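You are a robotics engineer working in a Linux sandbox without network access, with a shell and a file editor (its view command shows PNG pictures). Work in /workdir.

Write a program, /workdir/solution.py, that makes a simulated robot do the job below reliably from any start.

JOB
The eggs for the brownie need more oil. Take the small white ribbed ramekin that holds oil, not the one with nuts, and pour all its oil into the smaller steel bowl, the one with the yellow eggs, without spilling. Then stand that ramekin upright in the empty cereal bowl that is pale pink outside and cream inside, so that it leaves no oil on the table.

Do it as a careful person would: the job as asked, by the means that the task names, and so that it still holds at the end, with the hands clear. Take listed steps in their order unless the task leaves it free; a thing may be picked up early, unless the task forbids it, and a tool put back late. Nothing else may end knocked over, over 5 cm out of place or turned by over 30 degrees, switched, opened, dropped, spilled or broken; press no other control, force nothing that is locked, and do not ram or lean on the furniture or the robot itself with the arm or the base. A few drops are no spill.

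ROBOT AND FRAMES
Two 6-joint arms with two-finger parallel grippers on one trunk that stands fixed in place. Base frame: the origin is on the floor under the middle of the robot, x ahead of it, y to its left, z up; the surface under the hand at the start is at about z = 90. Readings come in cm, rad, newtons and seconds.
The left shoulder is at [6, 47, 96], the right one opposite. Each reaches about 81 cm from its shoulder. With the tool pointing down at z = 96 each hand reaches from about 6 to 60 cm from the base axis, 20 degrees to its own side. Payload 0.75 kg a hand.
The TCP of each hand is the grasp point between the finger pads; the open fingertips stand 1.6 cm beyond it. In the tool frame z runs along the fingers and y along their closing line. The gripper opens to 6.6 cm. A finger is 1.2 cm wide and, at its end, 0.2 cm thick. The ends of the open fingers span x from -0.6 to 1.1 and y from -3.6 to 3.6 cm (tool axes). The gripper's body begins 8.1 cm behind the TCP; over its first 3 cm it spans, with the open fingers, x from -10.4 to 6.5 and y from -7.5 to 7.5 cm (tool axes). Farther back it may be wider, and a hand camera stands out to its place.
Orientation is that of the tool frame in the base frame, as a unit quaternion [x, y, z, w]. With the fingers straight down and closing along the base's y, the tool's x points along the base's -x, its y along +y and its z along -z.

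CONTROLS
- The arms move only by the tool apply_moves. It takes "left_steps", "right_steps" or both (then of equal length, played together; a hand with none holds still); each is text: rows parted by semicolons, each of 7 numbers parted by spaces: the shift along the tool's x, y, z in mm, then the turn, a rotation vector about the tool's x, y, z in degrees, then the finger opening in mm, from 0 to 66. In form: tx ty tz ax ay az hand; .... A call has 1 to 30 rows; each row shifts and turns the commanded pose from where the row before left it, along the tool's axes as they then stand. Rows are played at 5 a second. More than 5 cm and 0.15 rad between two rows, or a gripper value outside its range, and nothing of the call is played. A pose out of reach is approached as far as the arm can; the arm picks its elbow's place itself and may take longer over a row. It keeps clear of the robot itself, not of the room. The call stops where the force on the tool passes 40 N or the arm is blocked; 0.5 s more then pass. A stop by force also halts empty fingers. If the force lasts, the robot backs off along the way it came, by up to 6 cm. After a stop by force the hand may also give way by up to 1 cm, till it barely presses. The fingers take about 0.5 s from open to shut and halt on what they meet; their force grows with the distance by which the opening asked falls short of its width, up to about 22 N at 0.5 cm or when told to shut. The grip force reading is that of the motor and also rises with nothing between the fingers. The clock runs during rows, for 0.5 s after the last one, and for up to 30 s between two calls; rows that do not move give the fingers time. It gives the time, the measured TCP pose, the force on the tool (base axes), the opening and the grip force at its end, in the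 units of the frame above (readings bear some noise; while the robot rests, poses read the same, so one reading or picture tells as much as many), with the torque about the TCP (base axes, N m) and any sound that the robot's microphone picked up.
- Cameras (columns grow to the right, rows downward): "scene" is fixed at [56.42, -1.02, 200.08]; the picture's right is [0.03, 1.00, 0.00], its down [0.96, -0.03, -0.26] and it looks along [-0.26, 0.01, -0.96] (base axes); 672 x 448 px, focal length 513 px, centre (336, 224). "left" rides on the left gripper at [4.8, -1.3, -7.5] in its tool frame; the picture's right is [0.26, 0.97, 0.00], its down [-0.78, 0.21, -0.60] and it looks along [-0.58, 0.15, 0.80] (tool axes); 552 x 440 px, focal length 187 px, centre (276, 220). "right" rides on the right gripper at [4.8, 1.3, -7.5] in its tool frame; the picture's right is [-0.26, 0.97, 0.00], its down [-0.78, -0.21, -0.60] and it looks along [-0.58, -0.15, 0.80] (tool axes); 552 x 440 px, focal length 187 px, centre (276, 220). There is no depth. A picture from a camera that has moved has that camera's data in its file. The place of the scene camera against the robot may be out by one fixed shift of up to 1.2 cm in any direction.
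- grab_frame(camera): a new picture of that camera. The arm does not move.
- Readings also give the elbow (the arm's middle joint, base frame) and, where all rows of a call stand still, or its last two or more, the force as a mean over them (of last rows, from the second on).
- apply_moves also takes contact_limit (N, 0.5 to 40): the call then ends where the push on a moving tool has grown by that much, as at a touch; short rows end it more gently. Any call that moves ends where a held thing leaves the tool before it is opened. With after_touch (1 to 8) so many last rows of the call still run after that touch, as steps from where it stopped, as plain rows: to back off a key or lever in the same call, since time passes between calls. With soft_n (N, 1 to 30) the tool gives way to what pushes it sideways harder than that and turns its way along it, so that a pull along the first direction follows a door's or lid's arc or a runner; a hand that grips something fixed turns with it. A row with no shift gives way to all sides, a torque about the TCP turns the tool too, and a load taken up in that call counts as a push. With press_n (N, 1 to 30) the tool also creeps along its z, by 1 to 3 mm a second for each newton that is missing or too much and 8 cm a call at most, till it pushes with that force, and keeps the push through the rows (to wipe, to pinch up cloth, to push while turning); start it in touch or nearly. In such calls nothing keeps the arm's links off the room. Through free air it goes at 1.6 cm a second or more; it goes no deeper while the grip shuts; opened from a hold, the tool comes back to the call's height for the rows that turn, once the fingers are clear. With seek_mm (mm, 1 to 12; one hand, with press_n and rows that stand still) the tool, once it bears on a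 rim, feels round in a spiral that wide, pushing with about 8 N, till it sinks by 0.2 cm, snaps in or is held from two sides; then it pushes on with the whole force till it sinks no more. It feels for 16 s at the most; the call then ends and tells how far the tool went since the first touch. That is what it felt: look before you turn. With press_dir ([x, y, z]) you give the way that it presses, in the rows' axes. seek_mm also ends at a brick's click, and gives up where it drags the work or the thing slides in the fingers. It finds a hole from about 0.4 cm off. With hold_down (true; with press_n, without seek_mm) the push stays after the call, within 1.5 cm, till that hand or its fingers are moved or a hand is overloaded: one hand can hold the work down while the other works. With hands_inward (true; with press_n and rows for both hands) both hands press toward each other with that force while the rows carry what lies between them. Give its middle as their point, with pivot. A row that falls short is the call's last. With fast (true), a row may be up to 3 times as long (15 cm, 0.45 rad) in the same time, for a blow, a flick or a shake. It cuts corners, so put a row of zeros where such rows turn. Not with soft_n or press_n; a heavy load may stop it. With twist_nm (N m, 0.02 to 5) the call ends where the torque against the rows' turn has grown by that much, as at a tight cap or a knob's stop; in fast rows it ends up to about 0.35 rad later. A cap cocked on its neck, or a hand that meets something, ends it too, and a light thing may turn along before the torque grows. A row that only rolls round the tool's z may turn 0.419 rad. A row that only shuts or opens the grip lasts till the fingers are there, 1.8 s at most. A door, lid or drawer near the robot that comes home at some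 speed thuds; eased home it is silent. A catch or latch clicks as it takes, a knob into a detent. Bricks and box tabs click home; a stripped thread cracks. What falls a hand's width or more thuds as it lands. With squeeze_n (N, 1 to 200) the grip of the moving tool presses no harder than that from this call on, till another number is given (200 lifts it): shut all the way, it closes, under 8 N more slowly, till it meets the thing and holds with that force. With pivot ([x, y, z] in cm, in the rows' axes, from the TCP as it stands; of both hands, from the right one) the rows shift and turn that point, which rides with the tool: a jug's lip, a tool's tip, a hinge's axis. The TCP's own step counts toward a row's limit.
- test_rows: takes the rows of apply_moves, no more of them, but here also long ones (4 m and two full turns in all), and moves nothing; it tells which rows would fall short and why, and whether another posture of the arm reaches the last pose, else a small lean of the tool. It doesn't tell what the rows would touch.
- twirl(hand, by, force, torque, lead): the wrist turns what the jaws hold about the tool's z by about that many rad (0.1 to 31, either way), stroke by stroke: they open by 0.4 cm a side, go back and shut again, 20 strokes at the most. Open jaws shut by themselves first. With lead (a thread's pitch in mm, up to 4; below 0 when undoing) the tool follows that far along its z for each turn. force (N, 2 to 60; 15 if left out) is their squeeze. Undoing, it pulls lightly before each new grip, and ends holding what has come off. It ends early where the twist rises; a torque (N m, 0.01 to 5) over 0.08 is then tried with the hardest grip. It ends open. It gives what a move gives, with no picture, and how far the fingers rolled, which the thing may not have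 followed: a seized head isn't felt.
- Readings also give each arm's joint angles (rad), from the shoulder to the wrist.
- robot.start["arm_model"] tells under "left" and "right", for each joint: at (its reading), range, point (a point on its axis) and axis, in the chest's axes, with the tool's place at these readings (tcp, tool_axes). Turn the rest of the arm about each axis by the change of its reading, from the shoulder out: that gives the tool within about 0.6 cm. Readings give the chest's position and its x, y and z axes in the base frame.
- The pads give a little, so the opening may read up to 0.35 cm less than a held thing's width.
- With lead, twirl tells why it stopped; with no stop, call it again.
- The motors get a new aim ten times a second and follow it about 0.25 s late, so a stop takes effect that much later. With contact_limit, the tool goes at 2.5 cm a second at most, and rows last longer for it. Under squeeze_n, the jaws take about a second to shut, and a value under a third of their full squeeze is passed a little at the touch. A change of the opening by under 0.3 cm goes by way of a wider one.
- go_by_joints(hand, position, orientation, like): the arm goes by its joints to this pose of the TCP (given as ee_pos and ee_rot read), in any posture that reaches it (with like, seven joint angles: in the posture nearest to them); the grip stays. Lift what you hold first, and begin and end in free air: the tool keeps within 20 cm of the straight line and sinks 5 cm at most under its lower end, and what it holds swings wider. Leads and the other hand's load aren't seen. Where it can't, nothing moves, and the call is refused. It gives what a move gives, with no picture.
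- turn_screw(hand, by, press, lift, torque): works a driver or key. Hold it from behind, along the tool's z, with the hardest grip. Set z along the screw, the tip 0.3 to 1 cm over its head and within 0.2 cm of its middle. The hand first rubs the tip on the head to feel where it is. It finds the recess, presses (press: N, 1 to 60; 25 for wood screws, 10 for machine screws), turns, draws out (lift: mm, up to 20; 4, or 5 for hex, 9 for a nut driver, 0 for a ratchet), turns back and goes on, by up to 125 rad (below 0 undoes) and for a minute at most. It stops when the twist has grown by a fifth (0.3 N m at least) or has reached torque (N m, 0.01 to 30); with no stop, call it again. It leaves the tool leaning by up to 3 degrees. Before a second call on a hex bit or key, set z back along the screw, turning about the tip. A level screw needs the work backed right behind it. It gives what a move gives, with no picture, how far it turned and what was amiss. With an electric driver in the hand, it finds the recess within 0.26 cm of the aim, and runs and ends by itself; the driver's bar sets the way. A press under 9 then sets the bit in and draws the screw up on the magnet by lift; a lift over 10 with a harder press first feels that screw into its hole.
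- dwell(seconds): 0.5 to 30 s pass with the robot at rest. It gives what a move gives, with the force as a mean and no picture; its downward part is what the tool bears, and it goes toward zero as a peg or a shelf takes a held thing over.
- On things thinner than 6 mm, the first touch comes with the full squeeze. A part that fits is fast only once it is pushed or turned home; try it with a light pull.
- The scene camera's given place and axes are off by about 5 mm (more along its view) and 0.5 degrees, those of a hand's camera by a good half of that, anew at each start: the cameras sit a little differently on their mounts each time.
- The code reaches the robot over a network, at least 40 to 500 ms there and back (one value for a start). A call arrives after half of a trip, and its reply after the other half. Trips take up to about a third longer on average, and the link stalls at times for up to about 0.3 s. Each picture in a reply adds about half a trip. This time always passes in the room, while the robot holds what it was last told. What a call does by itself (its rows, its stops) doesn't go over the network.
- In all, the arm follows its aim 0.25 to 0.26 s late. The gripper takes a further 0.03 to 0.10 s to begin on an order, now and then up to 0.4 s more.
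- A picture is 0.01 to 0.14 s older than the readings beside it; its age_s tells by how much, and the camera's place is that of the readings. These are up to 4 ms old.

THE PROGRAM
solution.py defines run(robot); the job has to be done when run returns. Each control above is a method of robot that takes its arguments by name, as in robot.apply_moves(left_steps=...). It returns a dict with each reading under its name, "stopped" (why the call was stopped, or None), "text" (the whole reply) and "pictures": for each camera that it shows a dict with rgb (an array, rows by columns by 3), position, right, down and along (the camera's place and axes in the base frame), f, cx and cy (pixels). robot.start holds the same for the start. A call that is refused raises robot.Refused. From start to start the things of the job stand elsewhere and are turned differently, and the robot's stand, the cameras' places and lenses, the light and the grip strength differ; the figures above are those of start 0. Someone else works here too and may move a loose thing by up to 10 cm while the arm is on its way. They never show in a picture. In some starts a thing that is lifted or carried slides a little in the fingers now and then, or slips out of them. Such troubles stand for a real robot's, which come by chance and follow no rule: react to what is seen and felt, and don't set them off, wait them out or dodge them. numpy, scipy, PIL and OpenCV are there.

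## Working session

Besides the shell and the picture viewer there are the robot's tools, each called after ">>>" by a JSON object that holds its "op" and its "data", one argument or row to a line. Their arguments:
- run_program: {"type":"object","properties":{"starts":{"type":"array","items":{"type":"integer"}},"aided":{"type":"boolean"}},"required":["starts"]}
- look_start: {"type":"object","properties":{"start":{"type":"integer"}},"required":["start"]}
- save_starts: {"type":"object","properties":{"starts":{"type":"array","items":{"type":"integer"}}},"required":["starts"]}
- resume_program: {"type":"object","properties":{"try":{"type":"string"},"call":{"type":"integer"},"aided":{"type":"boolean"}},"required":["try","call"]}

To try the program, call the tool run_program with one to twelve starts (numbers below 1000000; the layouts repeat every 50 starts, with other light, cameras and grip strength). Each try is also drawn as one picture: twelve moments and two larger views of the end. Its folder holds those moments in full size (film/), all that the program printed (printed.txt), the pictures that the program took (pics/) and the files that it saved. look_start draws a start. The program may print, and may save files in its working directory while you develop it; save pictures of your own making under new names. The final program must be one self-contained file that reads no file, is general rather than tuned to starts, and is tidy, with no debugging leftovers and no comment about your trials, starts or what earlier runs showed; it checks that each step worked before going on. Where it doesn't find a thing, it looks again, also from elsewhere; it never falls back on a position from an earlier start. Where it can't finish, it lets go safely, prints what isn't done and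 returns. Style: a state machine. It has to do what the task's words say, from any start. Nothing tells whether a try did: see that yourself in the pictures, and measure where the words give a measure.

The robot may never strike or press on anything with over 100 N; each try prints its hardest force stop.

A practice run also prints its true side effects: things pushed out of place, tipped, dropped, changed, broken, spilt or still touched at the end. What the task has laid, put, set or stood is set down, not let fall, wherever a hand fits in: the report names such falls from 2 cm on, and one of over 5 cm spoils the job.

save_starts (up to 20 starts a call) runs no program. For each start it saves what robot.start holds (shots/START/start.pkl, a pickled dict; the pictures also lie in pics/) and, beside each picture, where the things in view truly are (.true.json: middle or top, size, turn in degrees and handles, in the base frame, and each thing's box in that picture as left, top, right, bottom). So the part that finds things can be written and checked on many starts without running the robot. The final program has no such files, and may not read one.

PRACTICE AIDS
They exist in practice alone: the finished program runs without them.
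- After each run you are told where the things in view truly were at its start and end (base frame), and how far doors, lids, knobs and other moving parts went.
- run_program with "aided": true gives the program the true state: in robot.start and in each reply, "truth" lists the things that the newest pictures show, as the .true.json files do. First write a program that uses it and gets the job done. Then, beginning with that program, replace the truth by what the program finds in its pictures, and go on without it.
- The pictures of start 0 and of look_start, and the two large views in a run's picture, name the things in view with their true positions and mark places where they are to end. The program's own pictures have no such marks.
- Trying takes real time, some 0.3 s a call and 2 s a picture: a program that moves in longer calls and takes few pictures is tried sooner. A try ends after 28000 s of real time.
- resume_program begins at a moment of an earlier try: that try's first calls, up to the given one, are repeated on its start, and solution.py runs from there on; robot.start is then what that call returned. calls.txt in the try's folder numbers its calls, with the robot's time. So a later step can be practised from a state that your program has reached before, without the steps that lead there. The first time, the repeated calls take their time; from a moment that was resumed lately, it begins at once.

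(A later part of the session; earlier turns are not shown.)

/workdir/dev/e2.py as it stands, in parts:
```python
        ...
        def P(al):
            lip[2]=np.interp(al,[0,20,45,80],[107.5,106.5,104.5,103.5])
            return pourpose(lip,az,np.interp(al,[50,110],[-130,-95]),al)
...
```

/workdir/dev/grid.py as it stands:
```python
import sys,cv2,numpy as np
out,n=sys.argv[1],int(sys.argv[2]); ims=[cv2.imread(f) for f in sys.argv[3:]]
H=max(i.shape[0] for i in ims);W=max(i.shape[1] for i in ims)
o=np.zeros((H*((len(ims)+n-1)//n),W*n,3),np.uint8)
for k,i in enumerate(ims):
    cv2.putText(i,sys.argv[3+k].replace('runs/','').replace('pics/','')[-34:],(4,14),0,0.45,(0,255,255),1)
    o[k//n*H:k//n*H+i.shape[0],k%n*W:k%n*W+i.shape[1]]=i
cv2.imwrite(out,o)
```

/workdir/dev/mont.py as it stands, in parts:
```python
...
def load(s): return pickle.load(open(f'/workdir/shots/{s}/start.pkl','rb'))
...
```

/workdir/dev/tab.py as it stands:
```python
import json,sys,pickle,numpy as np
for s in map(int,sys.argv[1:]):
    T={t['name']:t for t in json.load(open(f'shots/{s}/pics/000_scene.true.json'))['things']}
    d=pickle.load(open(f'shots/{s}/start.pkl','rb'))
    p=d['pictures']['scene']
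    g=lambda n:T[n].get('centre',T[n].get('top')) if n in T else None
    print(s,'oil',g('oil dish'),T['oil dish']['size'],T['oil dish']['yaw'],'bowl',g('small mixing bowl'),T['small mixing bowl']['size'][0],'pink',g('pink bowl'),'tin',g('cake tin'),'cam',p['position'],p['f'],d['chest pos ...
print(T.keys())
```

>>> {"op": "run_program", "data": {
  "starts": [14],
  "aided": true
}}

```text
start 14: the program ran to its end; ended at 67 s after 54 calls; force stops 1, the hardest at 40 N; side effects: egg fork was pushed out of place; picture: runs/004_start14/film.png
truly, at the start (base frame, cm): oil dish middle [32.2, 1.0, 92.3], turned 90.0 degrees; small mixing bowl middle [48.2, 8.9, 95.0], turned 90.0 degrees; pink bowl top [53.2, -13.4, 90.7], turned 165.0 degrees; silicone spatula middle [41.5, -49.5, 90.6], turned -178.0 degrees; cake tin middle [41.5, -33.5, 93.7], turned 90.0 degrees; whisk middle [42.5, -59.0, 92.7], turned 168.0 degrees; large mixing bowl middle [52.2, 33.4, 96.1], turned 90.0 degrees; fork middle [57.3, 39.4, 98.0], turned -111.0 degrees; hazelnut dish middle [42.0, 69.5, 92.3], turned 90.0 degrees; lid middle [34.0, 80.0, 102.0], turned 75.0 degrees; small hanging ring middle [40.3, 15.1, 96.5], turned to 90.0 degrees (shut 8.0, open 100.0); cocoa tin middle [34.0, 80.0, 96.3], turned 75.0 degrees; wooden spoon middle [59.5, -54.5, 90.8], turned 93.0 degrees; serving tray middle [51.9, 22.2, 91.5], turned 90.0 degrees; large hanging ring middle [63.2, 23.3, 99.2], turned to 33.0 degrees (shut 8.0, open 100.0)
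truly, at the end (base frame, cm): oil dish middle [44.0, 8.2, 93.6], turned 88.0 degrees; small mixing bowl middle [45.7, 8.7, 95.0], turned 98.0 degrees; pink bowl top [53.2, -13.4, 90.7], turned 165.0 degrees; small hanging ring middle [36.8, 13.8, 96.5], turned to 83.8 degrees (shut 8.0, open 100.0); fork middle [53.4, 9.1, 97.4], turned -177.0 degrees; serving tray middle [51.8, 22.2, 91.5], turned 90.0 degrees; large mixing bowl middle [52.2, 33.4, 96.1], turned 90.0 degrees; large hanging ring middle [63.2, 23.3, 99.2], turned to 34.2 degrees (shut 8.0, open 100.0); cereal bowl middle [53.2, -13.4, 93.1], turned 165.0 degrees; split ring middle [64.5, 22.9, 97.3], turned to 0.0 degrees (shut -70.0, open 70.0); fork middle [57.3, 39.3, 98.0], turned -111.0 degrees; cake tin middle [41.5, -33.5, 93.7], turned 90.0 degrees
truly, parts that move: small hanging ring turns from 8 (shut) to 100 (open) degrees: 90 at the start, 83.7 to 90.2 on the way, 83.8 at the end; large hanging ring turns from 8 (shut) to 100 (open) degrees: 33 at the start, 33 to 34.2 on the way, 34.2 at the end; split ring turns from -70 (shut) to 70 (open) degrees: 0 at the start, 0 to 0 on the way, 0 at the end
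.9 ] err [-2.7  -2.4  -1.06] rot [-3.16 -0.6   1.62] F [-7.6, -14.3, -6.7] w 0.4 33.1 q [1.04, 0.874, 0.0, 0.298, 0.019, 1.278, 0.119] None []
overpink t 50.6 cmd [ 51.19 -10.32 105.7 ] err [-10.45  19.61  -2.57] rot [ 3.16  2.91 17.41] F [-15.6, -26.5, -11.7] w 0.37 33.1 q [1.016, 0.773, 0.0, 0.592, 0.007, 1.159, 0.117] stopped in row 4 (right hand): the force on the tool passed its limit at 40 N (the readings are from after the stop); the commanded pose is now the measured one []
  truth  [([43.8, 7.3, 98.9], 11, 77.0)]
overpink t 52.5 cmd [ 51.19 -10.32 100.7 ] err [-10.37  20.09  -2.78] rot [ 3.31  2.31 17.53] F [16.9, 24.4, 9.0] w 0.38 32.5 q [1.021, 0.756, 0.0, 0.803, 0.0, 0.958, 0.117] None []
  truth  [([44.1, 7.6, 94.2], 4, 78.0)]
down t 55.0 cmd [ 51.19 -10.32  97.7 ] err [-10.48  20.32  -0.33] rot [ 5.06  1.   17.31] F [10.4, 16.2, 16.7] w 0.44 33.4 q [1.025, 0.733, 0.0, 0.878, -0.002, 0.867, 0.126] None []
  truth  [([44.1, 7.8, 94.1], 2, 78.0)]
down t 56.6 cmd [ 51.19 -10.32  96.7 ] err [-10.61  20.58   0.56] rot [ 5.97  0.68 17.17] F [8.6, 12.2, 20.5] w 0.45 33.1 q [1.028, 0.726, 0.0, 0.899, -0.002, 0.836, 0.134] None []
  truth  [([44.0, 7.9, 94.1], 4, 76.0)]
down t 58.0 cmd [ 51.19 -10.32  96.2 ] err [-10.8   20.77   0.89] rot [ 6.34  0.61 17.34] F [2.7, 5.0, 17.0] w 0.5 33.1 q [1.031, 0.726, 0.0, 0.909, 0.0, 0.822, 0.136] None []
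  truth  [([43.9, 8.1, 94.2], 8, 76.0)]
down t 59.5 cmd [ 51.19 -10.32  95.7 ] err [-11.01  20.95   1.21] rot [ 6.73  0.46 17.45] F [4.5, 9.1, 20.5] w 0.51 33.2 q [1.035, 0.726, 0.0, 0.918, 0.0, 0.81, 0.14] None []
  truth  [([43.7, 8.2, 94.2], 10, 76.0)]
down t 61.0 cmd [ 51.19 -10.32  95.2 ] err [-11.09  21.09   1.51] rot [ 6.98  0.39 17.54] F [2.8, 10.8, 21.1] w 0.57 32.7 q [1.037, 0.726, 0.0, 0.927, 0.0, 0.794, 0.141] None []
  truth  [([43.7, 8.3, 94.3], 14, 76.0)]
down t 62.5 cmd [ 51.19 -10.32  94.7 ] err [-11.25  21.16   1.55] rot [ 6.91  0.37 17.74] F [1.3, 5.0, 20.6] w 0.54 33.0 q [1.04, 0.728, 0.0, 0.937, 0.0, 0.782, 0.141] None []
  truth  [([43.6, 8.4, 94.3], 21, 76.0)]
open t 64.3 cmd [ 51.19 -10.32  94.7 ] err [-10.97  20.81   0.11] rot [ 5.86  1.37 17.24] F [1.0, 1.9, 13.3] w 1.62 2.0 q [1.033, 0.745, 0.0, 0.946, 0.002, 0.782, 0.141] None []
  truth  [([44.0, 8.6, 94.5], 26, 84.0)]
up t 66.8 cmd [ 51.19 -10.32 102.7 ] err [-10.8   20.04  -2.3 ] rot [ 3.58  2.78 17.42] F [-14.4, -24.1, -6.6] w 1.57 0.1 q [1.025, 0.749, 0.0, 0.731, 0.005, 1.038, 0.124] None []
  truth  [([44.0, 8.2, 93.6], 7, 88.0)]
```

```bash
cd /workdir; cut -c1-230 runs/004_start14/printed.txt | head -42 | sed 's/None \[\]//'; ls runs/004_start14/pics/*.png | xargs -n1 basename | tr '\n' ' '; python3 dev/grid.py dev/g.png 4 $(ls runs/004_start14/pics/*right.png | sed -n 2,13p); python3 -c "
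import cv2; a=cv2.imread('dev/g.png'); import numpy as np; a=np.vstack([a[i*440:i*440+330] for i in range(3)]); cv2.imwrite('dev/g.png',cv2.resize(a,None,fx=.75,fy=.75,interpolation=cv2.INTER_AREA))"
```

```text
over t 4.0 cmd [ 28.96   2.69 107.  ] err [ 0.28 -0.39 -0.44] rot [-1.29 -0.03 -0.51] F [-5.7, -15.6, -4.6] w 2.6 0.2 q [1.152, 0.258, 0.0, 1.323, -0.073, 0.974, 0.108] 
near t 5.8 cmd [28.96  2.69 99.  ] err [ 0.19 -0.04  0.09] rot [-0.59 -0.54  0.01] F [0.3, 1.1, 5.9] w 2.6 0.2 q [1.155, 0.295, 0.0, 1.529, -0.091, 0.717, 0.129] 
down t 8.3 cmd [28.96  2.69 94.7 ] err [ 0.26 -0.09  0.11] rot [-0.51 -0.61 -0.1 ] F [-0.1, 1.6, 6.4] w 2.6 0.2 q [1.155, 0.337, 0.0, 1.613, -0.11, 0.59, 0.152] 
  truth  [([32.2, 1.0, 92.3], 0, 90.0)]
shut t 9.8 cmd [28.96  2.69 94.7 ] err [ 0.17 -0.05  0.05] rot [-0.51 -0.61 -0.1 ] F [0.4, -1.5, 4.8] w 1.19 0.1 q [1.157, 0.339, 0.0, 1.614, -0.108, 0.588, 0.152] 
shut t 11.4 cmd [28.96  2.69 94.7 ] err [ 0.15 -0.04  0.03] rot [-0.52 -0.66  0.05] F [-0.2, -0.5, 6.7] w 0.57 33.3 q [1.157, 0.339, 0.0, 1.614, -0.108, 0.588, 0.15] 
  truth  [([32.8, 0.8, 92.3], 0, 92.0)]
lift t 13.7 cmd [28.96  2.69 98.  ] err [-0.03 -0.35 -2.52] rot [-3.07  0.65 -0.1 ] F [-0.9, -1.9, -9.9] w 0.52 32.7 q [1.157, 0.339, 0.0, 1.569, -0.094, 0.681, 0.14] 
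  truth  [([32.5, 0.5, 92.8], 4, 92.0)]
lift t 16.4 cmd [ 28.96   2.69 107.  ] err [ 0.22  0.22 -3.25] rot [-3.57  0.98 -0.47] F [1.0, 3.1, -10.1] w 0.42 33.0 q [1.159, 0.307, 0.0, 1.33, -0.075, 0.962, 0.113] 
  truth  [([32.7, 1.0, 100.5], 4, 86.0)]
left t 19.5 cmd [ 35.  30. 112.] err [0.02 0.15 0.38] rot [ 0.36 -0.38  0.71] F [-0.1, 0.9, 5.9] w 6.61 0.1 q [0.429, -0.269, 0.0, 1.682, 0.164, 1.421, -0.52] 
carry t 22.5 cmd [ 42.43  13.55 107.9 ] err [-2.85 -2.28 -1.24] rot [-3.52 -0.61  1.94] F [-6.7, -11.0, -4.1] w 0.41 33.0 q [1.042, 0.894, 0.0, 0.269, 0.017, 1.295, 0.113] 
  truth  [([42.9, 9.6, 103.0], 13, 79.0)]
tilt30 t 24.9 cmd [ 42.6   12.81 109.09] err [-2.45 -2.02 -4.05] rot [-5.82  0.67  1.76] F [18.3, 24.8, 1.4] w 0.39 32.5 q [0.965, 0.599, 0.0, 0.981, 0.379, 0.703, -0.044] 
  truth  [([43.0, 10.3, 100.8], 31, 75.0)]
tilt45 t 27.0 cmd [ 42.85  11.74 109.51] err [-2.56 -1.77 -3.87] rot [-5.32  0.82  2.17] F [16.7, 20.2, -2.8] w 0.39 33.1 q [0.913, 0.517, 0.0, 1.236, 0.993, 0.478, -0.525] 
  truth  [([42.8, 10.7, 101.3], 46, 69.0)]
tilt60 t 29.1 cmd [ 43.13  10.14 110.57] err [-2.35 -1.69 -3.4 ] rot [-5.03  0.44  1.8 ] F [13.3, 16.1, -4.5] w 0.4 33.0 q [0.846, 0.492, 0.0, 1.353, 1.592, 0.569, -0.937] 
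  truth  [([42.5, 10.3, 102.8], 62, 57.0)]
  truth  [([42.5, 10.3, 102.8], 62, 57.0)]
  truth  [([42.5, 10.3, 102.8], 62, 57.0)]
tilt75 t 31.6 cmd [ 43.97   8.27 111.31] err [-2.69 -1.97 -1.4 ] rot [-3.68 -1.07  1.68] F [5.9, 6.7, 2.2] w 0.4 32.9 q [0.768, 0.49, 0.0, 1.384, 1.824, 0.798, -0.922] 
  truth  [([41.9, 9.1, 105.7], 77, 42.0)]
tilt90 t 33.7 cmd [ 45.5    6.52 111.78] err [-2.8  -2.05 -0.81] rot [-3.58 -1.05  1.72] F [-15.1, -10.6, -1.0] w 0.4 32.5 q [0.691, 0.564, 0.0, 1.319, 1.895, 1.03, -0.691] 
  truth  [([41.8, 7.7, 107.2], 92, 34.0)]
tilt110 t 36.2 cmd [ 48.31   4.96 111.56] err [-2.68 -1.77 -0.74] rot [-3.96 -1.02  1.73] F [-18.9, -12.4, -0.6] w 0.4 33.4 q [0.621, 0.759, 0.0, 1.08, 1.946, 1.274, -0.248] 
  truth  [([42.6, 6.3, 108.2], 111, 36.0)]
  truth  [([42.6, 6.3, 108.2], 111, 36.0)]
  truth  [([42.6, 6.3, 108.2], 111, 36.0)]
07, -0.23]
right_torque: [-0.32, -0.14, -0.22]
right_gripper_width: 0.4
right_finger_force: 32.6
right_joint angles: [0.62, 0.763, 0.0, 1.075, 1.948, 1.276, -0.246]
right_elbow: [26.41, -32.51, 113.52]
chest position: [0.0, -0.0, 96.01]
chest axes: [[1.0, 0.0, 0.0], [0.0, 1.0, 0.0], [0.0, 0.0, 1.0]]
  truth  [([42.7, 6.3, 108.2], 111, 36.0)]
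back t 49.4 cmd [ 42.43  13.55 107.9 ] err [-2.7  -2.4  -1.06] rot [-3.16 -0.6   1.62] F [-7.6, -14.3, -6.7] w 0.4 33.1 q [1.04, 0.874, 0.0, 0.298, 0.019, 1.278, 0.119] 
overpink t 50.6 cmd [ 51.19 -10.32 105.7 ] err [-10.45  19.61  -2.57] rot [ 3.16  2.91 17.41] F [-15.6, -26.5, -11.7] w 0.37 33.1 q [1.016, 0.773, 0.0, 0.592, 0.007, 1.159, 0.117] stopped in row 4 (right hand): the force on the to
  truth  [([43.8, 7.3, 98.9], 11, 77.0)]
000_left.png 000_right.png 000_scene.png 005_right.png 009_right.png 011_right.png 013_right.png 018_right.png 020_right.png 022_right.png 025_right.png 026_left.png 027_scene.png 029_right.png 031_right.png 034_right.png 035_left.png 036_scene.png 038_right.png 043_right.png 045_right.png 048_right.png 050_right.png 052_right.png 054_right.png 057_right.png 059_right.png 061_right.png 064_right.png 
```

View /workdir/dev/g.png

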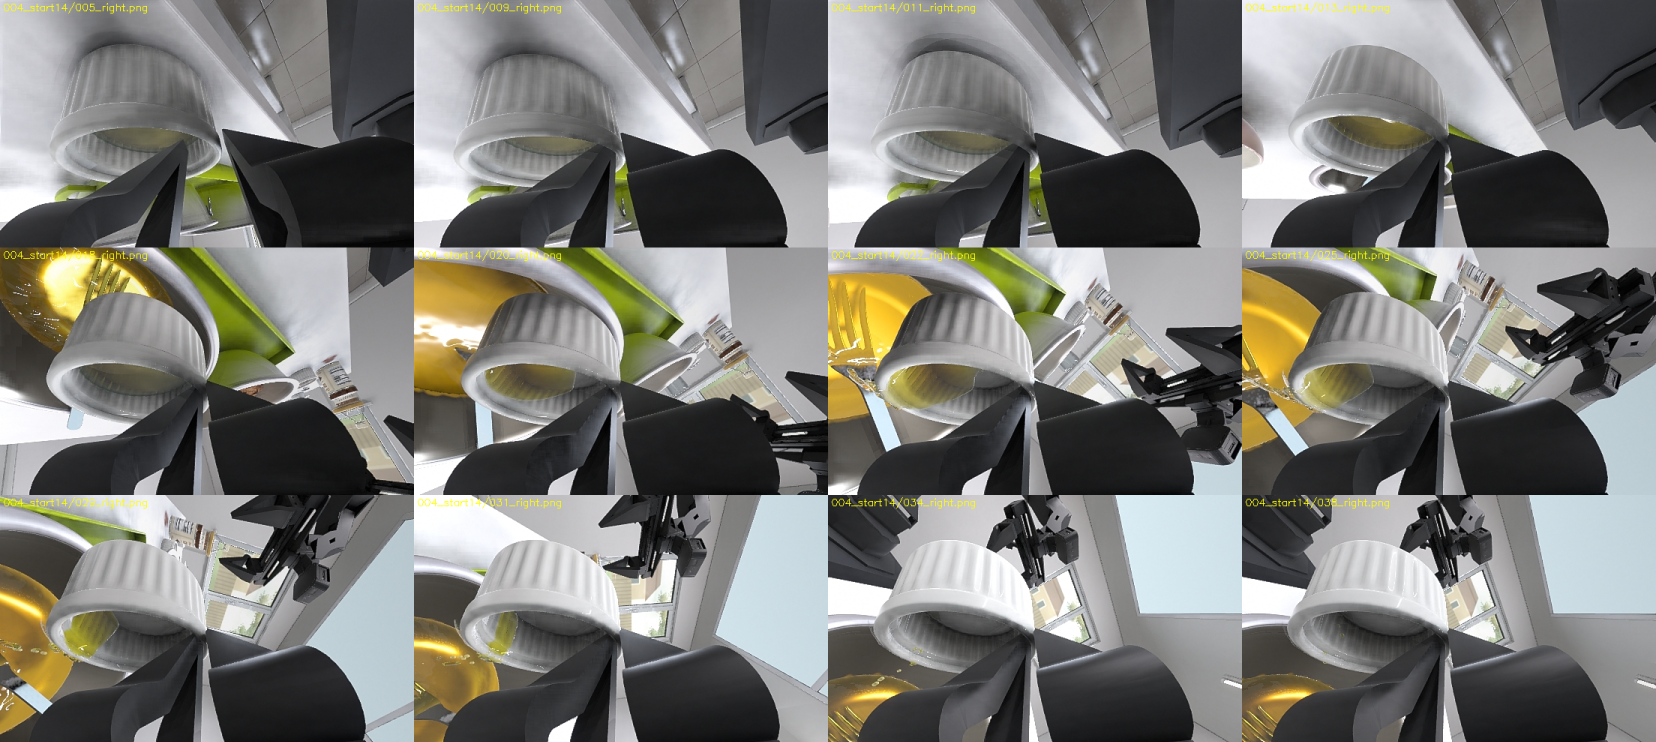

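```bash
cd /workdir; cat > dev/kin.py <<'E'
class Kin:
    def __init__(s,start,side):
        m=start['arm_model'][side]; k=[i for i,a in enumerate(m['axis']) if np.any(a)]
        s.k=k; s.q0=np.array(m['at'])[k]; ch=np.array(start['chest position'])
        s.pt=np.array(m['point'])[k]+ch; s.ax=np.array(m['axis'])[k]; s.ax/=np.linalg.norm(s.ax,axis=1)[:,None]
        s.tcp=np.array(m['tcp'])+ch; s.R0=Rot.from_matrix(np.array(m['tool_axes']).T).as_matrix()
    def fk(s,q,jac=False):
        R=np.eye(3); t=np.zeros(3); A=[];P=[]
        for Rj,a,p in zip(Rot.from_rotvec(s.ax*(q-s.q0)[:,None]).as_matrix(),s.ax,s.pt):
            A.append(R@a);P.append(R@p+t)
            t=t+R@(p-Rj@p); R=R@Rj
        p=R@s.tcp+t
        if jac:
            A=np.array(A); return p,R@s.R0,np.vstack([np.cross(A,p-np.array(P)).T,20*A.T])
        return p,R@s.R0
    def ik(s,p,R,q):
        q=np.array(q,float)
        for i in range(60):
            pp,RR,J=s.fk(q,True); e=np.r_[p-pp,20*Rot.from_matrix(R@RR.T).as_rotvec()]
            if np.linalg.norm(e)<1e-3: break
            d=np.linalg.solve(J.T@J+0.3*np.eye(6),J.T@e); q+=d*min(1,0.3/np.abs(d).max())
        return q
E
cat > dev/an.py <<'E'
from base import *
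exec(open('kin.py').read())
np.set_printoptions(precision=1)
K=Kin(pickle.load(open('../shots/14/start.pkl','rb')),'right')
for run,n in (('003_start14',99),('004_start14',11)):
  qp=K.q0
  for tag,cp,cR,r in pickle.load(open(f'../runs/{run}/log.pkl','rb'))[:n]:
    if 't' not in r or tag=='left': continue
    q=np.array(r['right_joint angles'])[K.k]; p,R=K.fk(q)
    print('%6s'%tag,'fk',10*(p-r['right_ee_pos']),'lag mrad',1000*(K.ik(cp,cR,q)-q),'dq',1000*(q-qp)); qp=q
E
cd dev; python3 an.py; python3 -c "
import pickle
for tag,cp,cR,r in pickle.load(open('../runs/004_start14/log.pkl','rb')):
    if tag=='carry': print([k for k in r]); print([l for l in r['text'].split('\n') if not l.startswith(('left','right_','chest'))])"
```

```text
  pink fk [ 0.3  0.1 -0.2] lag mrad [  5.6  11.1 -18.6  10.7  -2.6  -4. ] dq [ 596.1  607.3 -414.2   -0.4 -712.2  -10.3]
  same fk [ 0.4 -0.1  0.4] lag mrad [ 5.6  4.1 -4.6  5.7 -3.6 -2. ] dq [  0.   7. -14.   5.   1.  -2.]
  same fk [-0.2  0.8 -0.2] lag mrad [ 3.6  3.1 -4.6  5.7 -3.6 -2. ] dq [2. 1. 0. 0. 0. 0.]
  pink fk [-0.2 -0.  -0. ] lag mrad [  2.6  -1.1  18.    6.9 -20.   -3.5] dq [   1.   -1.  219.    0. -220.   -1.]
   oil fk [-0.1  0.2  0.5] lag mrad [  2.8 -32.6 -11.1  11.5   2.4  -1.9] dq [ 367. -179.   83.   42.  137.  -95.]
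   oil fk [0.5 0.  0.1] lag mrad [  2.9   5.6 -22.9   6.4  -2.2  -0.6] dq [ 195.  212. -101. -108. -133.  225.]
   oil fk [ 0.  -0.1  0.1] lag mrad [ 0.9  6.4 -2.2  7.7 -7.5  4.7] dq [   2.   19.   84.   -7. -119.    4.]
  shut fk [ 0.1 -0.  -0.2] lag mrad [ 0.9  4.4 -4.2  7.7 -5.5  4.7] dq [ 0.  2.  2.  0. -2.  0.]
  over fk [ 0.2 -0.3  0.5] lag mrad [  3.7  -3.3  -1.1  13.9 -16.6  -5.4] dq [1151.1  594.3 -260.2  -71.4 -927.2  111.7]
  near fk [ 0.7 -0.3 -0.4] lag mrad [  0.7  -3.7   9.1  16.4 -11.7  -3.6] dq [   3.   37.  206.  -18. -257.   21.]
  down fk [ 0.1 -0.2  0.4] lag mrad [  0.7  -0.4   7.2  21.5 -11.7  -9.3] dq [   0.   42.   84.  -19. -127.   23.]
  shut fk [-0.2  0.  -0.3] lag mrad [-1.3 -2.4  6.2 19.5 -9.7 -9.3] dq [ 2.  2.  1.  2. -2.  0.]
  shut fk [-0.  -0.1 -0.1] lag mrad [-1.3 -2.4  6.2 19.5 -9.7 -7.3] dq [ 0.  0.  0.  0.  0. -2.]
  lift fk [ 0.3  0.  -0.3] lag mrad [ -1.3 -38.7  -9.8  16.6  -5.7 -11. ] dq [  0.   0. -45.  14.  93. -10.]
  lift fk [-0.4 -0.   0.2] lag mrad [ -3.3 -52.3  -8.1  15.9  -4.6 -10.4] dq [   2.  -32. -239.   19.  281.  -27.]
['stopped', 'text', 't', 'left_ee_pos', 'left_ee_rot', 'left_force', 'left_torque', 'left_gripper_width', 'left_finger_force', 'left_joint angles', 'left_elbow', 'right_ee_pos', 'right_ee_rot', 'right_force', 'right_torque', 'right_gripper_width', 'right_finger_force', 'right_joint angles', 'right_elbow', 'right hand out of reach, approached as far as the arm can', "right joints allow a turn about the tool's z of", 'chest position', 'chest axes', 'truth', 'pictures']
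['t: 22.5', 'right hand out of reach, approached as far as the arm can: row 12 (row 12: the arm is stretched; short by 0.3 cm and 0.0 rad)', "right joints allow a turn about the tool's z of: [2.793, -3.142]"]
```

>>> {"op": "save_starts", "data": {
  "starts": [50,51,52,53,54,55,56,57,58,59,60,61,62,63,64,65,66,67,68,69]
}}

```text
shots/50: start.pkl, pics/000_scene.true.json, pics/000_right.true.json, pics/000_left.true.json
shots/51: start.pkl, pics/000_scene.true.json, pics/000_right.true.json, pics/000_left.true.json
shots/52: start.pkl, pics/000_scene.true.json, pics/000_right.true.json, pics/000_left.true.json
shots/53: start.pkl, pics/000_scene.true.json, pics/000_right.true.json, pics/000_left.true.json
shots/54: start.pkl, pics/000_scene.true.json, pics/000_right.true.json, pics/000_left.true.json
shots/55: start.pkl, pics/000_scene.true.json, pics/000_right.true.json, pics/000_left.true.json
shots/56: start.pkl, pics/000_scene.true.json, pics/000_right.true.json, pics/000_left.true.json
shots/57: start.pkl, pics/000_scene.true.json, pics/000_right.true.json, pics/000_left.true.json
shots/58: start.pkl, pics/000_scene.true.json, pics/000_right.true.json, pics/000_left.true.json
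shots/59: start.pkl, pics/000_scene.true.json, pics/000_right.true.json, pics/000_left.true.json
shots/60: start.pkl, pics/000_scene.true.json, pics/000_right.true.json, pics/000_left.true.json
shots/61: start.pkl, pics/000_scene.true.json, pics/000_right.true.json, pics/000_left.true.json
shots/62: start.pkl, pics/000_scene.true.json, pics/000_right.true.json, pics/000_left.true.json
shots/63: start.pkl, pics/000_scene.true.json, pics/000_right.true.json, pics/000_left.true.json
shots/64: start.pkl, pics/000_scene.true.json, pics/000_right.true.json, pics/000_left.true.json
shots/65: start.pkl, pics/000_scene.true.json, pics/000_right.true.json, pics/000_left.true.json
shots/66: start.pkl, pics/000_scene.true.json, pics/000_right.true.json, pics/000_left.true.json
shots/67: start.pkl, pics/000_scene.true.json, pics/000_right.true.json, pics/000_left.true.json
shots/68: start.pkl, pics/000_scene.true.json, pics/000_right.true.json, pics/000_left.true.json
shots/69: start.pkl, pics/000_scene.true.json, pics/000_right.true.json, pics/000_left.true.json
```

>>> {"op": "save_starts", "data": {
  "starts": [100,101,102,103,104,105,106,107,108,109,110,111,112,113,114,115,116,117,118,119]
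}}

```text
shots/100: start.pkl, pics/000_scene.true.json, pics/000_right.true.json, pics/000_left.true.json
shots/101: start.pkl, pics/000_scene.true.json, pics/000_right.true.json, pics/000_left.true.json
shots/102: start.pkl, pics/000_scene.true.json, pics/000_right.true.json, pics/000_left.true.json
shots/103: start.pkl, pics/000_scene.true.json, pics/000_right.true.json, pics/000_left.true.json
shots/104: start.pkl, pics/000_scene.true.json, pics/000_right.true.json, pics/000_left.true.json
shots/105: start.pkl, pics/000_scene.true.json, pics/000_right.true.json, pics/000_left.true.json
shots/106: start.pkl, pics/000_scene.true.json, pics/000_right.true.json, pics/000_left.true.json
shots/107: start.pkl, pics/000_scene.true.json, pics/000_right.true.json, pics/000_left.true.json
shots/108: start.pkl, pics/000_scene.true.json, pics/000_right.true.json, pics/000_left.true.json
shots/109: start.pkl, pics/000_scene.true.json, pics/000_right.true.json, pics/000_left.true.json
shots/110: start.pkl, pics/000_scene.true.json, pics/000_right.true.json, pics/000_left.true.json
shots/111: start.pkl, pics/000_scene.true.json, pics/000_right.true.json, pics/000_left.true.json
shots/112: start.pkl, pics/000_scene.true.json, pics/000_right.true.json, pics/000_left.true.json
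shots/113: start.pkl, pics/000_scene.true.json, pics/000_right.true.json, pics/000_left.true.json
shots/114: start.pkl, pics/000_scene.true.json, pics/000_right.true.json, pics/000_left.true.json
shots/115: start.pkl, pics/000_scene.true.json, pics/000_right.true.json, pics/000_left.true.json
shots/116: start.pkl, pics/000_scene.true.json, pics/000_right.true.json, pics/000_left.true.json
shots/117: start.pkl, pics/000_scene.true.json, pics/000_right.true.json, pics/000_left.true.json
shots/118: start.pkl, pics/000_scene.true.json, pics/000_right.true.json, pics/000_left.true.json
shots/119: start.pkl, pics/000_scene.true.json, pics/000_right.true.json, pics/000_left.true.json
```

```bash
cd /workdir; python3 -c "
import cv2,numpy as np
ims=[cv2.imread('runs/004_start14/pics/%03d_right.png'%k)[40:270,40:330] for k in (5,13,34,43)]
cv2.imwrite('dev/c.png',cv2.resize(np.vstack([np.hstack(ims[:2]),np.hstack(ims[2:])]),None,fx=2.4,fy=2.4,interpolation=cv2.INTER_CUBIC))"
```

```text
(no output)
```

View /workdir/dev/c.png

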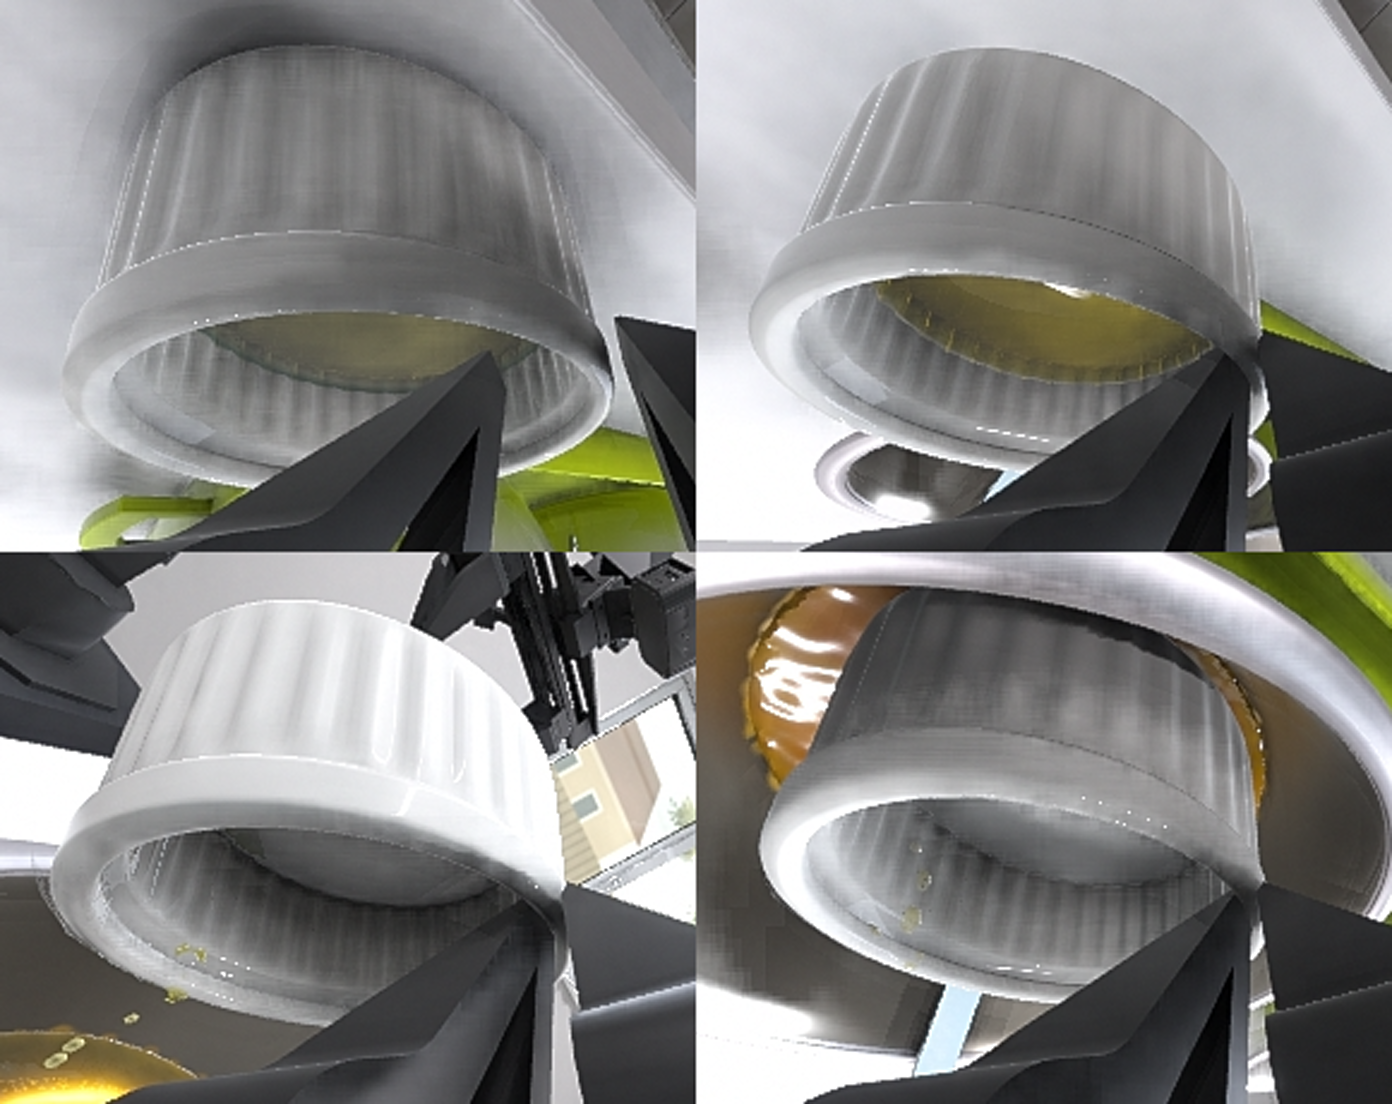

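```bash
cd /workdir; mkdir -p src; cat > src/a_head.py <<'E'
"""Pour the ramekin of oil into the egg bowl, then stand the ramekin in the cereal bowl.

The ramekin is wider than the gripper opens, so the right hand pinches its wall, with the
fingers leaning away from the shoulder for reach. The scene camera finds the vessels; the hand
camera then measures them against the fingers. Lengths are in cm, in the base frame.
"""
from collections import namedtuple

import cv2
import numpy as np
from scipy.spatial.transform import Rotation

SIDE = "right"
UP = np.array([0.0, 0.0, 1.0])
TABLE_Z = 90.0

# A vessel: the height of its rim, its outer radius, and the radii of the edges at its rim.
Vessel = namedtuple("Vessel", "rim_z radius edges")
VESSELS = {
    "ramekin": Vessel(TABLE_Z + 4.6, 4.5, (3.85, 4.45)),
    "egg bowl": Vessel(TABLE_Z + 9.6, 11.0, (9.9, 10.9)),
    "cereal bowl": Vessel(TABLE_Z + 6.1, 6.75, (6.7,)),
    "large bowl": Vessel(TABLE_Z + 11.9, 14.0, (13.0, 14.0)),
    "cake tin": Vessel(TABLE_Z + 7.5, 10.5, (10.0, 10.4)),
}


# ---------------------------------------------------------------- geometry

def unit(v):
    return v / np.maximum(np.linalg.norm(v, axis=-1, keepdims=True), 1e-9)


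def turn(axis, degrees):
    return Rotation.from_rotvec(np.radians(degrees) * np.asarray(axis, float)).as_matrix()


def heading(degrees):
    return np.array([np.cos(np.radians(degrees)), np.sin(np.radians(degrees)), 0.0])


def angle_between(a, b):
    return float(np.degrees(np.arccos(np.clip(a @ b, -1.0, 1.0))))


def swing(a, b):
    """The shortest rotation that takes unit vector a to b."""
    return turn(unit(np.cross(a, b)), angle_between(a, b))


def flat_distance(a, b):
    return np.linalg.norm((a - b)[..., :2], axis=-1)


def project(picture, points):
    """Pixel of each point; points behind the camera land far outside the picture."""
    rays = points - picture["position"]
    depth = rays @ picture["along"]
    scale = picture["f"] / np.maximum(depth, 0.5)
    u = picture["cx"] + scale * (rays @ picture["right"])
    v = picture["cy"] + scale * (rays @ picture["down"])
    return np.where(depth > 0.5, u, -1e3), np.where(depth > 0.5, v, -1e3)


def sample(image, u, v, border=cv2.BORDER_CONSTANT):
    return cv2.remap(image, u.astype(np.float32), v.astype(np.float32), cv2.INTER_LINEAR,
                     borderMode=border)


E
cat > src/b_find.py <<'E'
# ---------------------------------------------------------------- finding vessels

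def edge_field(rgb, blur, softness):
    """Per pixel: the edge's direction as a doubled angle, and the way it brightens.

    All four channels saturate, so that faint and strong edges count much alike.
    """
    rgb = np.log(rgb.astype(np.float32) + 25.0)
    grey = rgb.mean(axis=2)
    channels = ((grey, blur, 1.0),
                (rgb[..., 0] - rgb[..., 1], blur + 0.5, 1.5),
                (grey - rgb[..., 2], blur + 0.5, 2.0))
    slopes = []
    for channel, sigma, gain in channels:
        smooth = cv2.GaussianBlur(channel, (0, 0), sigma) * (gain / 32.0)
        slopes.append((cv2.Scharr(smooth, -1, 1, 0), cv2.Scharr(smooth, -1, 0, 1)))
    uu = sum(gu * gu for gu, _ in slopes)
    vv = sum(gv * gv for _, gv in slopes)
    uv = sum(gu * gv for gu, gv in slopes)
    total = uu + vv + softness ** 2
    root = np.sqrt(total)
    return np.dstack([(uu - vv) / total, 2 * uv / total, slopes[0][0] / root, slopes[0][1] / root])


def ring_kernels(radii, cell):
    half = int(max(radii) / cell) + 4
    v, u = np.mgrid[-half:half + 1, -half:half + 1]
    distance, angle = np.hypot(u, v), np.arctan2(v, u)
    ring = sum(np.exp(-0.5 * ((distance - r / cell) / 0.6) ** 2) for r in radii)
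    ring /= ring.sum()
    return ring * np.cos(2 * angle), ring * np.sin(2 * angle)


def rim_candidates(picture, vessel, count=6):
    """The places where the picture best shows a level circle like this vessel's rim."""
    cell = 0.2
    xs, ys = np.arange(10.0, 90.0, cell), np.arange(-65.0, 65.0, cell)
    x, y = np.meshgrid(xs, ys, indexing="ij")
    u, v = project(picture, np.dstack([x, y, np.full_like(x, vessel.rim_z)]))
    field = edge_field(sample(picture["rgb"], u, v, cv2.BORDER_REPLICATE), 0.7, 0.012)
    field *= sample(np.ones(picture["rgb"].shape[:2], np.float32), u, v)[..., None]
    score = sum(cv2.filter2D(field[..., i].copy(), -1, kernel, borderType=cv2.BORDER_CONSTANT)
                for i, kernel in enumerate(ring_kernels(vessel.edges, cell)))
    for _ in range(count):
        i, j = np.unravel_index(np.argmax(score), score.shape)
        yield np.array([xs[i], ys[j], vessel.rim_z]), float(score[i, j])
        cv2.circle(score, (int(j), int(i)), int(0.7 * vessel.radius / cell), -1.0, -1)


def table_colour(picture):
    """The colour of the bare white table, which tells the camera's brightness and cast."""
    x, y = np.meshgrid(np.arange(32.0, 75.0), np.arange(-50.0, 50.0))
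    u, v = project(picture, np.dstack([x, y, np.full_like(x, TABLE_Z)]))
    colours = sample(picture["rgb"], u, v).reshape(-1, 3).astype(float)
    colours = colours[colours.min(axis=1) > 0.75 * colours.max(axis=1)]
    if len(colours) < 20:
        return np.full(3, 190.0)
    light = colours.sum(axis=1)
    return np.median(colours[light >= 0.8 * np.percentile(light, 90)], axis=0)


def contents(picture, centre, radius, white):
    """The shares of a vessel's mouth that show each kind of colour."""
    r, a = np.meshgrid(radius * np.sqrt(np.linspace(0.02, 1, 14)), np.linspace(0, 6.13, 40))
    u, v = project(picture, centre + np.dstack([r * np.cos(a), r * np.sin(a), 0 * r]))
    colours = sample(picture["rgb"], u, v).reshape(-1, 3) / white
    colours = colours[colours.sum(axis=1) > 0]
    red, green, blue = (colours if len(colours) else np.zeros((1, 3))).T + 1e-3
    kinds = {
        "olive": (blue < 0.86 * green) & (blue > 0.4 * green) & (abs(red / green - 1.02) < 0.12),
        "yellow": (blue < 0.45 * green) & (red > 0.98 * green) & (red < 1.55 * green),
        "brown": (red > 1.2 * green) & (blue > 0.5 * green),
        "cream": (green > 0.62) & (blue > 0.8 * green) & (blue < 0.99 * red),
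        "dark": (green < 0.55) & (blue > 0.88 * green) & (red < 1.12 * green),
    }
    return {kind: float(mask.mean()) for kind, mask in kinds.items()}


LOOKS = {"ramekin": ("olive", 0.3), "egg bowl": ("yellow", 0.15), "cereal bowl": ("cream", 0.6),
         "large bowl": ("brown", 0.4), "cake tin": ("dark", 0.8)}


def find(picture, name):
    """The middle of the named vessel's rim, or None where the picture doesn't show it."""
    vessel, (kind, share) = VESSELS[name], LOOKS[name]
    white = table_colour(picture)
    for centre, score in rim_candidates(picture, vessel):
        if score > 0.25 and contents(picture, centre, 0.8 * vessel.radius, white)[kind] > share:
            return centre
    return None


E
cat > dev/lib.py <<'E'
import glob,pickle,json,os,sys,time
for _f in sorted(glob.glob('/workdir/src/[a-y]*.py')): exec(compile(open(_f).read(),_f,'exec'))
np.set_printoptions(precision=2, suppress=True, linewidth=170)
def shot(s):
    return pickle.load(open(f'/workdir/shots/{s}/start.pkl','rb')), {t['name']:t for t in json.load(open(f'/workdir/shots/{s}/pics/000_scene.true.json'))['things']}
TN={'ramekin':'oil dish','egg bowl':'small mixing bowl','cereal bowl':'pink bowl','large bowl':'large mixing bowl','cake tin':'cake tin'}
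E
cat > dev/t_find.py <<'E'
from lib import *
S=sorted(int(s) for s in os.listdir('/workdir/shots'))
for name in VESSELS:
    rows=[]
    for s in S:
        d,T=shot(s); p=d['pictures']['scene']; t=T[TN[name]]; c=np.array(t.get('centre',t.get('top')))
        w=table_colour(p); kind,sh=LOOKS[name]
        C=[(x,sc,contents(p,x,0.8*VESSELS[name].radius,w)[kind]) for x,sc in rim_candidates(p,VESSELS[name])]
        good=[k for k in C if flat_distance(k[0],c)<3.5][:1]; bad=[k for k in C if flat_distance(k[0],c)>=3.5]
        if not good: print('MISS',name,s); continue
        g=good[0]
        rows.append([s,g[1],g[2],max([k[1] for k in bad if k[2]>sh]+[0]),max([k[2] for k in bad if k[1]>.25]+[0]),*(g[0]-c)[:2]])
    R=np.array(rows)
    print(name,'score min/med',R[:,1].min().round(2),np.median(R[:,1]).round(2),R[R[:,1].argmin(),0],'share min',R[:,2].min().round(2),R[R[:,2].argmin(),0],'false score',R[:,3].max().round(2),'false share',R[:,4].max().round(2),'err sd',R[:,5:].std(0),'max',abs(R[:,5:]).max(0))
    if name=='ramekin': R0=R
    elif len(R)==len(R0): print('   rel err',(R-R0)[:,5:].std(0),abs(R-R0)[:,5:].max(0))
E
cd dev; time python3 t_find.py; cd ..; python3 dev/tab.py 50 51 101 | cut -c1-220
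```

```text
ramekin score min/med 0.87 0.91 118.0 share min 0.76 100.0 false score 0.54 false share 0.68 err sd [0.68 0.68] max [1.2 1.5]
egg bowl score min/med 0.84 0.92 65.0 share min 0.2 8.0 false score 0.38 false share 0.26 err sd [0.66 0.71] max [1.4 1.7]
   rel err [0.15 0.16] [0.4 0.3]
cereal bowl score min/med 0.59 0.82 63.0 share min 0.67 63.0 false score 0.0 false share 0.41 err sd [0.69 0.7 ] max [1.3 1.6]
   rel err [0.15 0.19] [0.4 0.6]
MISS large bowl 65
large bowl score min/med 0.32 0.84 55.0 share min 0.24 68.0 false score 0.22 false share 0.34 err sd [0.67 0.72] max [1.4 1.6]
MISS cake tin 2
MISS cake tin 109
MISS cake tin 115
cake tin score min/med 0.46 0.87 119.0 share min 1.0 0.0 false score 0.49 false share 1.0 err sd [0.74 0.81] max [1.5 2.9]
50 oil [30.8, 9.0, 92.3] [9.0, 8.8, 4.6] -3.0 bowl [48.2, 13.9, 95.0] 21.9 pink [51.8, -7.0, 90.7] tin [41.5, -28.5, 93.7] cam [ 62.85 -20.31 188.28] 570.5 [0.0, 0.0, 96.0] [29.14, 20.21, 120.11]
51 oil [36.0, -0.3, 92.3] [9.0, 8.8, 4.6] -7.0 bowl [53.2, 8.9, 95.0] 21.9 pink [50.9, -13.2, 90.7] tin [46.5, -33.5, 93.7] cam [ 34.42 -24.66 200.22] 615.4 [0.0, 0.02, 95.99] [30.03, 46.97, 115.81]
101 oil [36.0, -0.3, 92.3] [9.0, 8.8, 4.6] -7.0 bowl [53.2, 8.9, 95.0] 21.9 pink [50.9, -13.2, 90.7] tin [46.5, -33.5, 93.7] cam [ 57.94  -7.25 201.09] 522.4 [-0.01, -0.0, 96.01] [30.03, 46.98, 115.79]
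dict_keys(['oil dish', 'small mixing bowl', 'pink bowl', 'silicone spatula', 'cake tin', 'whisk', 'large mixing bowl', 'lid', 'hazelnut dish', 'fork', 'cocoa tin', 'small hanging ring', 'wooden spoon', 'serving tray'])
real	0m13.957s
user	0m12.778s
sys	0m1.905s
```

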